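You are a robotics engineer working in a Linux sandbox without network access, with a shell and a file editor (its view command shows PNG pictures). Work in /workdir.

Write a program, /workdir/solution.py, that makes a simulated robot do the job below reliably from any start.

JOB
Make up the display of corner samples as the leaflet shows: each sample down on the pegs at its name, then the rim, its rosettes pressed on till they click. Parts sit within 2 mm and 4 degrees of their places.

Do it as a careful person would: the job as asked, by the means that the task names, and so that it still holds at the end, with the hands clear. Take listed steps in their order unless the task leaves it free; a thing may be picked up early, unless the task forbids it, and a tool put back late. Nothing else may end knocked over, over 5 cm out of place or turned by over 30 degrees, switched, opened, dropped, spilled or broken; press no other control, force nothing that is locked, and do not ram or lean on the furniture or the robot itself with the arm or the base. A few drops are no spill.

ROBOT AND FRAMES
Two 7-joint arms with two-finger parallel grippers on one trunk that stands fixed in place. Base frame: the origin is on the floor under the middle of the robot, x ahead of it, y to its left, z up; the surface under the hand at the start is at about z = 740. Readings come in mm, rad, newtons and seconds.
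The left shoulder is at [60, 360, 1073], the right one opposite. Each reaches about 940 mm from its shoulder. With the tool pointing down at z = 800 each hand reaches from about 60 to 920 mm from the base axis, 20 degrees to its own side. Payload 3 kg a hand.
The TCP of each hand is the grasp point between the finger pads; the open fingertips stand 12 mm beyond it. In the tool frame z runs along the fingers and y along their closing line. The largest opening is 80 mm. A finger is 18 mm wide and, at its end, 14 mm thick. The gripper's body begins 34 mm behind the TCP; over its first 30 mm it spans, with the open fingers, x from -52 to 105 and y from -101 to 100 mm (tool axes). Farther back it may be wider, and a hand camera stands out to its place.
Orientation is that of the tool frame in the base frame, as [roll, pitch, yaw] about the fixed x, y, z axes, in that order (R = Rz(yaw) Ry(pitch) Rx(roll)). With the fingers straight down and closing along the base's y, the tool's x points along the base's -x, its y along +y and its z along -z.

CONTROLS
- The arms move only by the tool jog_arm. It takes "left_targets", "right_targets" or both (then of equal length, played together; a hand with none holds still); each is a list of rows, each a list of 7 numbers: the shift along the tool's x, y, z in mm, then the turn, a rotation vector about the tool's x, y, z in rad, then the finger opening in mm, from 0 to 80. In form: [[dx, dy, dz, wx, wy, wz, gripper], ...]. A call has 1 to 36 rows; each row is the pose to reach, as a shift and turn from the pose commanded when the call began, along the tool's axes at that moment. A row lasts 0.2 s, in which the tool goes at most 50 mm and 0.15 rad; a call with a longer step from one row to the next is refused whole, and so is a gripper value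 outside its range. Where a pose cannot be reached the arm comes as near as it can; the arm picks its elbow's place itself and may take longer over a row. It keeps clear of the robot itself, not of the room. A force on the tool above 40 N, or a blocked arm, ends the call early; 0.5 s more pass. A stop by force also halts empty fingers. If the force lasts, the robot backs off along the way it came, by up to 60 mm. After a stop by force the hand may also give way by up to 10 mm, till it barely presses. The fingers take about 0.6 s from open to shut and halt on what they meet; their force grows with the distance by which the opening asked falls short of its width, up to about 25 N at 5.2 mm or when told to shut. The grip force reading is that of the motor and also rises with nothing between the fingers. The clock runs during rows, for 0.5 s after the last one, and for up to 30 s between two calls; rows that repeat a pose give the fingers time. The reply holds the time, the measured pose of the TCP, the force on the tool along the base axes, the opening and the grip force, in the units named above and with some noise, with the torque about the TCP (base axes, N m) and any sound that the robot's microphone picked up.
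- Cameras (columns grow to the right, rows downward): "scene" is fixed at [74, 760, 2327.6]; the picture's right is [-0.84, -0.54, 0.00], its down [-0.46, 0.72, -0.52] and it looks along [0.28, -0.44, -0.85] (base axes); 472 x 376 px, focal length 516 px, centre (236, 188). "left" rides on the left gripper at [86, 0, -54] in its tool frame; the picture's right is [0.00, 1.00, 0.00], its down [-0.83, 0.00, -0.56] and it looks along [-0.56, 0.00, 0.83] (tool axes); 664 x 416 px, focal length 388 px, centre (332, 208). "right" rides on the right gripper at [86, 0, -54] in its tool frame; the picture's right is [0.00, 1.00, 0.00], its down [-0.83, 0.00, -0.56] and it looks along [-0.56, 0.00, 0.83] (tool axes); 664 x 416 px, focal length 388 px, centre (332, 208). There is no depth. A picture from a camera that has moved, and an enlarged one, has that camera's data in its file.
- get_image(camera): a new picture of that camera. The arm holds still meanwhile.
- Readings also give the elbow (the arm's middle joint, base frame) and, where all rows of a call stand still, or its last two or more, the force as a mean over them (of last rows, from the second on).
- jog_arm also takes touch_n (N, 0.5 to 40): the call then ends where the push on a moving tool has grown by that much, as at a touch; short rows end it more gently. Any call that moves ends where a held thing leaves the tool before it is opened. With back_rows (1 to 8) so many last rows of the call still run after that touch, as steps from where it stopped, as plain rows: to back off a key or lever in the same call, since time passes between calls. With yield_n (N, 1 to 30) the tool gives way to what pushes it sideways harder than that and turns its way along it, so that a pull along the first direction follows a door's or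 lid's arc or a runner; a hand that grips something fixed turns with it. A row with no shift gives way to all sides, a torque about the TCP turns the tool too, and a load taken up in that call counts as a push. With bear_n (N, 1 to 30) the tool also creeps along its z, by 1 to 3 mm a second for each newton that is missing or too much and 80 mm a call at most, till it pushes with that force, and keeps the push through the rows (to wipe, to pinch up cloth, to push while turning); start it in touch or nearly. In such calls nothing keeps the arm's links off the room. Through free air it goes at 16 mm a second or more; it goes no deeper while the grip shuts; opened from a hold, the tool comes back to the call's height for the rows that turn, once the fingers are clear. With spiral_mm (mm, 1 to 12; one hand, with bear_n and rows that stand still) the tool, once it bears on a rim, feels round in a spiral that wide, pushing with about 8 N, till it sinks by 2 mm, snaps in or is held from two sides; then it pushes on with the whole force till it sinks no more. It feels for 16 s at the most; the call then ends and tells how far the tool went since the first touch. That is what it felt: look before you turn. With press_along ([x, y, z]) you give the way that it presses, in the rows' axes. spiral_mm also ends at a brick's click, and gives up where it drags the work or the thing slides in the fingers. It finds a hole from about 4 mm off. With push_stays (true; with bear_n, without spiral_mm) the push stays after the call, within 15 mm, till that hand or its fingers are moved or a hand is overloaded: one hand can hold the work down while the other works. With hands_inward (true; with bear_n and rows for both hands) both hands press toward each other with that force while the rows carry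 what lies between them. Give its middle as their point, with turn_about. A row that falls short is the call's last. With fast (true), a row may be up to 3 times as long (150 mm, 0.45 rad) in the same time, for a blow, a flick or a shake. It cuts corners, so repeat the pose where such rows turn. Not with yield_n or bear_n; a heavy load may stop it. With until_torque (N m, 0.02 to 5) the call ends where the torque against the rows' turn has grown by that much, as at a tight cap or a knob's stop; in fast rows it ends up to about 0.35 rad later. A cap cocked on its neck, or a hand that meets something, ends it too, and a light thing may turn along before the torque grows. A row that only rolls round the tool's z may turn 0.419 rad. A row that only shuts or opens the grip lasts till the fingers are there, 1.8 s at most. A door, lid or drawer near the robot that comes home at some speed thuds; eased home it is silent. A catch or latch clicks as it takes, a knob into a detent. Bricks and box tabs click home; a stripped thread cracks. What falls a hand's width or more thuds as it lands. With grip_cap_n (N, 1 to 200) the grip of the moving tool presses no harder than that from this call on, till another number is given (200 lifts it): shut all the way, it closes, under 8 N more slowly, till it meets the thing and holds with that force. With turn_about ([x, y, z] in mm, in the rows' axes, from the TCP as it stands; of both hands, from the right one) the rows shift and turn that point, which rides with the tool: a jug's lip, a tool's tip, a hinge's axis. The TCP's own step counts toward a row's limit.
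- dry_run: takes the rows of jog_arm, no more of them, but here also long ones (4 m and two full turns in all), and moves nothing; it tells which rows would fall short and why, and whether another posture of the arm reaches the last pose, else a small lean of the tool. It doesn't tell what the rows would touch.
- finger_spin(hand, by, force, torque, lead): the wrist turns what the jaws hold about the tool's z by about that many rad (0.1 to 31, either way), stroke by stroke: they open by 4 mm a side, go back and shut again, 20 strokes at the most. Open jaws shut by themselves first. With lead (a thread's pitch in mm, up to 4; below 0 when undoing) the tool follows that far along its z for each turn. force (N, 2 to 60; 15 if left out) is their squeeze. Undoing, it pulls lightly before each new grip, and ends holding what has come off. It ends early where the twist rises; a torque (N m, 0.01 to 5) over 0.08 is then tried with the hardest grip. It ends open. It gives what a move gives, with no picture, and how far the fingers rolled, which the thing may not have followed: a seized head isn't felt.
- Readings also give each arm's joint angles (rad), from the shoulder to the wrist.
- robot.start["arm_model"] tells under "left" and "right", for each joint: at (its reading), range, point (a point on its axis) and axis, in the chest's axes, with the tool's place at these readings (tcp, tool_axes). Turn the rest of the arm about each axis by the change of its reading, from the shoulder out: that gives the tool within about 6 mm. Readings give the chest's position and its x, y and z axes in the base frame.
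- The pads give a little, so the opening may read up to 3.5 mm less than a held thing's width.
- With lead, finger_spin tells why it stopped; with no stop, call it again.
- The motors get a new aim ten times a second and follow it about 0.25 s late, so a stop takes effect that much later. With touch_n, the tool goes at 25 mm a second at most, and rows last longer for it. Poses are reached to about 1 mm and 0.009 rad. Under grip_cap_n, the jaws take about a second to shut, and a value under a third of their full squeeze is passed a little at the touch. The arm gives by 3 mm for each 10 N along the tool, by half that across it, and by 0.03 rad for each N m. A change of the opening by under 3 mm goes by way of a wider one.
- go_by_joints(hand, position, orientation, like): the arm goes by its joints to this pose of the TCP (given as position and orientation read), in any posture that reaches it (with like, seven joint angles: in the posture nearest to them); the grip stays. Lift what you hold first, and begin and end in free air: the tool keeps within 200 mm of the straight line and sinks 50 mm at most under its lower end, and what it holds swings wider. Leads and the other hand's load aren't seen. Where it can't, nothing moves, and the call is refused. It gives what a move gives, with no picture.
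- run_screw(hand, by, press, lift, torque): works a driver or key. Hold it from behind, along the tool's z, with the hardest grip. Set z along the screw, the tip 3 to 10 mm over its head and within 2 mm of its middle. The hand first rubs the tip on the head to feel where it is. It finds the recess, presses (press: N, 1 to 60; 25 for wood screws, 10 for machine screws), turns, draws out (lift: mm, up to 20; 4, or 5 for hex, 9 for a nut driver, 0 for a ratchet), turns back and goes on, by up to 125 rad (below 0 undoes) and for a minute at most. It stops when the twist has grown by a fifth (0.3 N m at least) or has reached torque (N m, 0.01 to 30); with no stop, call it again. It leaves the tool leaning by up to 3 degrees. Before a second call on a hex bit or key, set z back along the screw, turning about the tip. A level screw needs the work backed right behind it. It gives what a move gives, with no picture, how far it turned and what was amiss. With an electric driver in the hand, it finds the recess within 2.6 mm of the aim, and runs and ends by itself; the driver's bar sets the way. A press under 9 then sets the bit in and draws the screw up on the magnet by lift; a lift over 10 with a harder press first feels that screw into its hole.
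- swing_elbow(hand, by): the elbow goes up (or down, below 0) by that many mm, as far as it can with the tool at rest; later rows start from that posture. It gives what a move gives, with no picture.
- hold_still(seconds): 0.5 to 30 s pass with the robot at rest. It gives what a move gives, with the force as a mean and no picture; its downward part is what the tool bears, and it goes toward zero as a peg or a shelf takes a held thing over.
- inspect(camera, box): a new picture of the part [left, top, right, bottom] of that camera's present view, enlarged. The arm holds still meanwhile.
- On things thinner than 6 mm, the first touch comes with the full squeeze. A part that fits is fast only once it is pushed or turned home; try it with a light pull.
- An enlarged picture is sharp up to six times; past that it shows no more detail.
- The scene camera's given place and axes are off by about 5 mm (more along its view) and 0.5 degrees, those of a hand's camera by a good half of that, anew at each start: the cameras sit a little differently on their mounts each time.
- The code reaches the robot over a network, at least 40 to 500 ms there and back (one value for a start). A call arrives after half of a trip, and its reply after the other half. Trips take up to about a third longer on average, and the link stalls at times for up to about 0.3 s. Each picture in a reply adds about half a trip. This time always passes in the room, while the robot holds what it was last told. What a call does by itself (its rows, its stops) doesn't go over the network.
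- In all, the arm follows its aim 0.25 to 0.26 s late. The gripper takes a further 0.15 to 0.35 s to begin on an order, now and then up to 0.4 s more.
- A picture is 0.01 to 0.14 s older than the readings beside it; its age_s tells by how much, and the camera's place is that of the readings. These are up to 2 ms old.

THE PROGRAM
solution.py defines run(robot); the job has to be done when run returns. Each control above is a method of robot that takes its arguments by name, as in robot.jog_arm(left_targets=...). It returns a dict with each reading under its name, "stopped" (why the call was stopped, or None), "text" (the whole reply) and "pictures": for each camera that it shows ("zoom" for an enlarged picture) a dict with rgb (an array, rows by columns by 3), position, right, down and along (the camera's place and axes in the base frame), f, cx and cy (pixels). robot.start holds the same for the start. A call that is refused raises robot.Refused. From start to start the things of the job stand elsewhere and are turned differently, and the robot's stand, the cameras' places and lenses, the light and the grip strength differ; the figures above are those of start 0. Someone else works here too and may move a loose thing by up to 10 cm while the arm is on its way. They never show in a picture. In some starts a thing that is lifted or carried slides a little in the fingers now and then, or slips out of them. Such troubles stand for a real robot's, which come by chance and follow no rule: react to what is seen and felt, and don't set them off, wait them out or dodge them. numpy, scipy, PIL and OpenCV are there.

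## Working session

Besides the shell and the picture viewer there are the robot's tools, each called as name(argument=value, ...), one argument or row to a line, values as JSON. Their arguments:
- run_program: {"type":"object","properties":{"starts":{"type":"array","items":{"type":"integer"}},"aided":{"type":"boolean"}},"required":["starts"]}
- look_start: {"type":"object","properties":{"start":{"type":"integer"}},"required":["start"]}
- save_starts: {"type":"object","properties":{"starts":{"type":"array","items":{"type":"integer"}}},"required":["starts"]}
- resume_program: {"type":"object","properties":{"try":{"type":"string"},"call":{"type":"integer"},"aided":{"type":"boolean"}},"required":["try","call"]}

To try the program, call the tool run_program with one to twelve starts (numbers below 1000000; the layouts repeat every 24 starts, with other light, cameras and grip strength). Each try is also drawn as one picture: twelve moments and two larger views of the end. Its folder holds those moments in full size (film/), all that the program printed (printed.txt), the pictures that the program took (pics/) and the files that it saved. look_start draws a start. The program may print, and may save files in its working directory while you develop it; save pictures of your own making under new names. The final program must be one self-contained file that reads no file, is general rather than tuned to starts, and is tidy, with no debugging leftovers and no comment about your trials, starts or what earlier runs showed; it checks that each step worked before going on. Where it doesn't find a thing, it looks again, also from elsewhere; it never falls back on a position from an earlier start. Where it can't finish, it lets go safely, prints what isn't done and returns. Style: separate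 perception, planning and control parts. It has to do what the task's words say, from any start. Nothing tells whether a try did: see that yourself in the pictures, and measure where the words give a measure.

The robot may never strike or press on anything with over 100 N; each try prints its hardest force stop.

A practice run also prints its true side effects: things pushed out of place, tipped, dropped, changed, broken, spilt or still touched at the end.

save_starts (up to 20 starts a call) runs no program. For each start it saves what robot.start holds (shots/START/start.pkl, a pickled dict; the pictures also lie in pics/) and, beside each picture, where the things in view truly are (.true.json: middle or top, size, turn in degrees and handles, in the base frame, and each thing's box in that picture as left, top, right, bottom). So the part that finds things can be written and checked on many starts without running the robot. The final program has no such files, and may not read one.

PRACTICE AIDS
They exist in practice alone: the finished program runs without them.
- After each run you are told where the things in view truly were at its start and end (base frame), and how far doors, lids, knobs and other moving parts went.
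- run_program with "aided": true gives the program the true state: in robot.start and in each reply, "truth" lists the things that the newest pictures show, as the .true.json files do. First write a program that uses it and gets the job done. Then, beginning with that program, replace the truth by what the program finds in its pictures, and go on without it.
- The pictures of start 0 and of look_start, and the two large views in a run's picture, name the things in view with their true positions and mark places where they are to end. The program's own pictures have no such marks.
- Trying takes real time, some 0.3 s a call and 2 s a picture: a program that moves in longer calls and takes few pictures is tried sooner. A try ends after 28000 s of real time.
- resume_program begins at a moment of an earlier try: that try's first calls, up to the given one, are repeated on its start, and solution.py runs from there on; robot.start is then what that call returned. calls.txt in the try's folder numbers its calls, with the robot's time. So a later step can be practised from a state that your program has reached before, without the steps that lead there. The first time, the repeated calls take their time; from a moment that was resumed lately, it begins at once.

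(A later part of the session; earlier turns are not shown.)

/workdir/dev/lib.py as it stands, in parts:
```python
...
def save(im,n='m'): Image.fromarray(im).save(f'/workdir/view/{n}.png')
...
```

View /workdir/runs/052_start139/film.png

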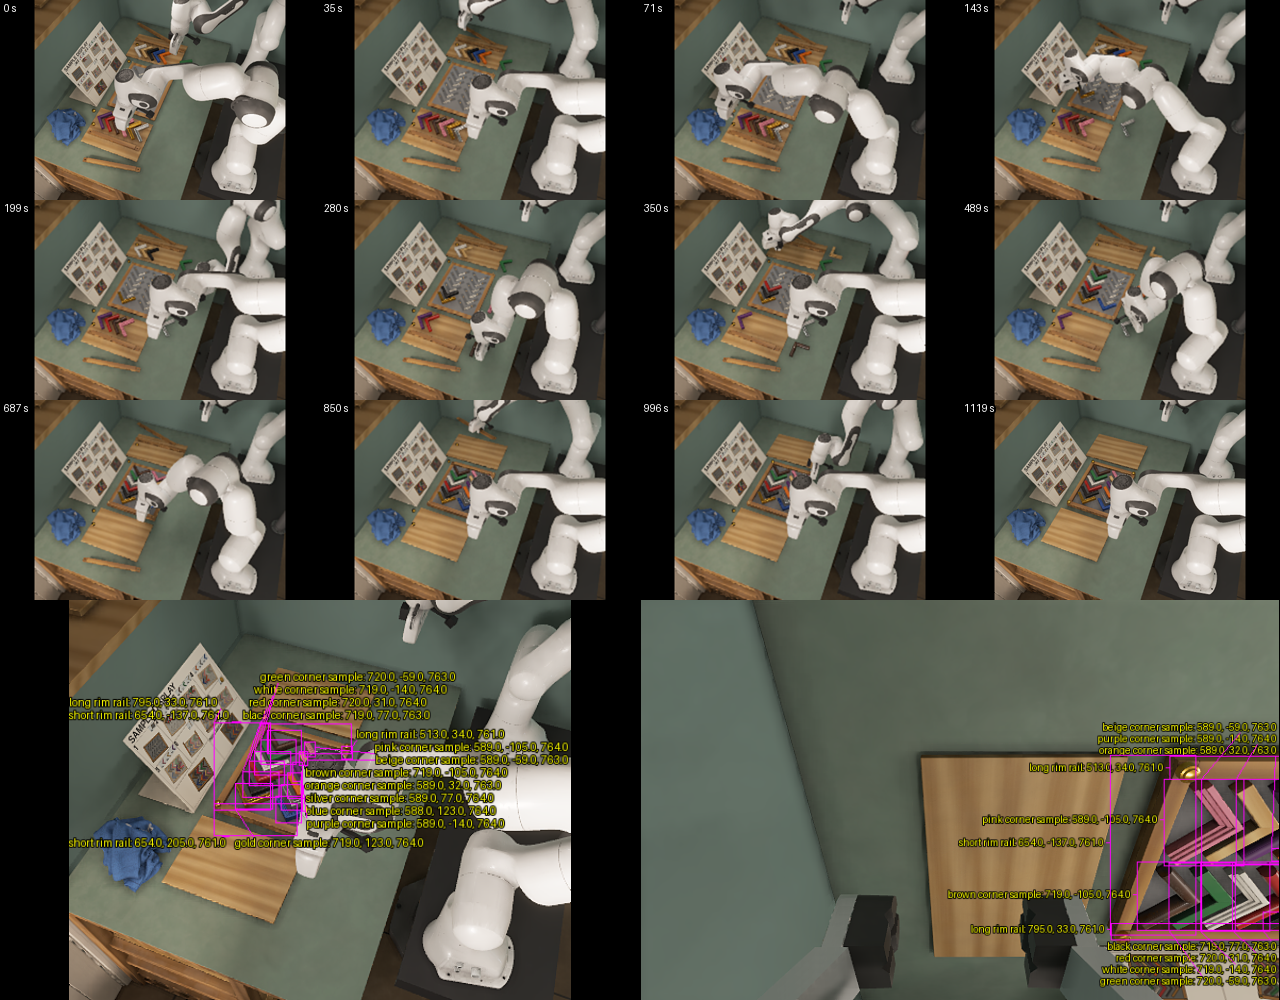

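View /workdir/runs/052_start142/film.png

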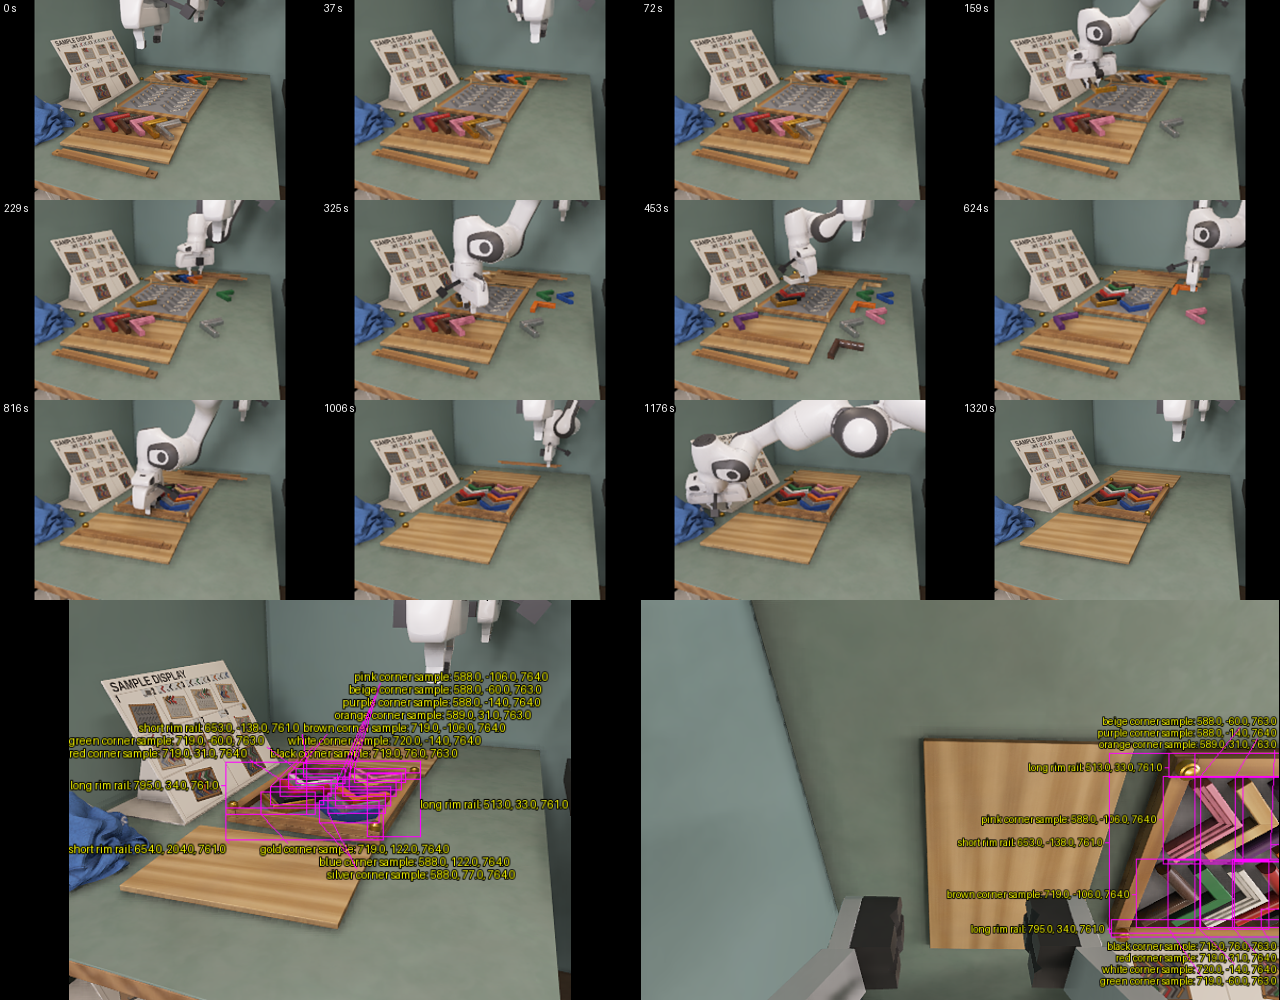

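```bash
cd /workdir; for s in 125 128 136 137 138 139 140 141 142 143 144 145; do echo == $s; cat runs/052_start$s/printed.txt; done; head -5 runs/052_start142/calls.txt; grep -n -i -E "start ?[0-9]|trial|debug|earlier run|open\(|pickle|truth" solution.py | head
```

```text
== 125
Setback: the walnut sample is not where it was.
Setback: the white sample is not where it was.
Setback: the white sample is not where it was.
Setback: the white sample is not where it was.
The display is made up.
== 128
Setback: the blue sample slipped out of the fingers.
The display is made up.
== 136
Setback: the walnut sample is not where it was.
Setback: the pink sample sits askew in the fingers.
Setback: a short rail slipped out of the fingers.
The display is made up.
== 137
Setback: the green sample slipped out of the fingers.
Setback: the plum sample slipped out of the fingers.
Setback: a short rail slipped out of the fingers.
Setback: a short rail does not sit in its place.
The display is made up.
== 138
Setback: the silver sample slipped out of the fingers.
Setback: the pine sample is not where it was.
Setback: the white sample slipped out of the fingers.
Setback: a rosette is not where it was.
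The display is made up.
== 139
The display is made up.
== 140
The display is made up.
== 141
Setback: a long rail does not go onto its place.
The display is made up.
== 142
Setback: the hand met something beside the green sample.
The display is made up.
== 143
Setback: the walnut sample is not where it was.
The display is made up.
== 144
Setback: a short rail is not where it was.
The display is made up.
== 145
Setback: the black sample is not where it was.
The display is made up.
1 1.8 s go_by_joints
2 3.3 s go_by_joints
3 4.6 s hold_still
4 4.8 s get_image
5 6.8 s go_by_joints
560:    """The best of many trial moves, drawn ever closer round the best so far."""
564:        trials = best[rng.integers(len(best), size=count)] + rng.uniform(-1, 1, (count, 6)) * width
565:        trials = np.vstack([best, trials])
568:            index = np.rint(trials @ rate.T + EdgeScan.STEPS).astype(int)
571:        score = score * (1 - 0.01 * ((trials / spread) ** 2).sum(1))
572:        best, width = trials[np.argsort(-score)[:8]], width / 3
2046:        def in_the_open(tool):
2075:            detours = [in_the_open(first), in_the_open(last), drawn_back(first), drawn_back(last)]
```

```bash
cd /workdir; python3 - <<'E'
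from PIL import Image
import glob
fs=sorted(glob.glob('runs/052_start139/pics/*.png'))[-4:]
print(fs)
ims=[Image.open(f).convert('RGB') for f in fs]
w,h=ims[0].size
m=Image.new('RGB',(2*w,2*h))
for i,im in enumerate(ims): m.paste(im.resize((w,h)),((i%2)*w,(i//2)*h))
m.save('view/last139.png')
E
```

```text
['runs/052_start139/pics/694_left.png', 'runs/052_start139/pics/696_left.png', 'runs/052_start139/pics/699_left.png', 'runs/052_start139/pics/701_left.png']
```

View /workdir/view/last139.png

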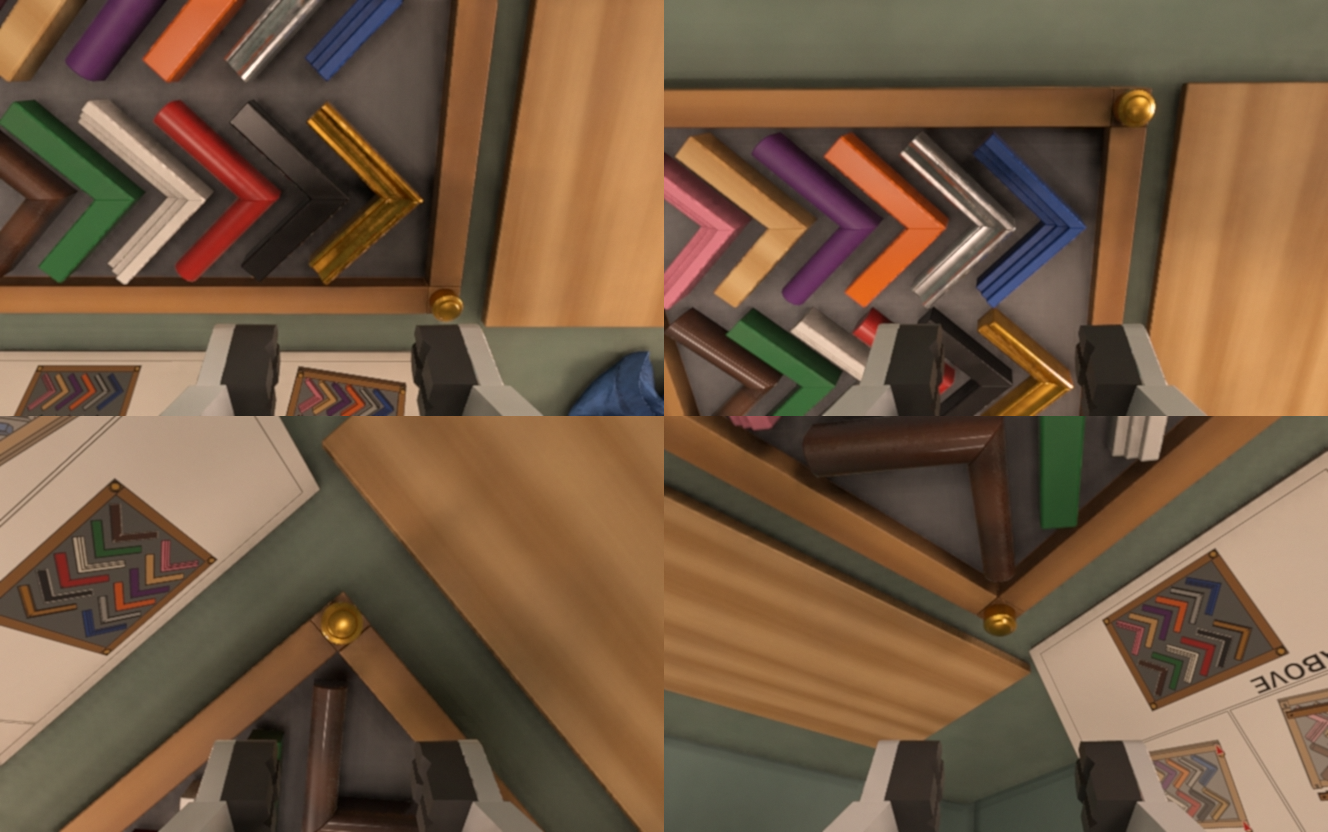

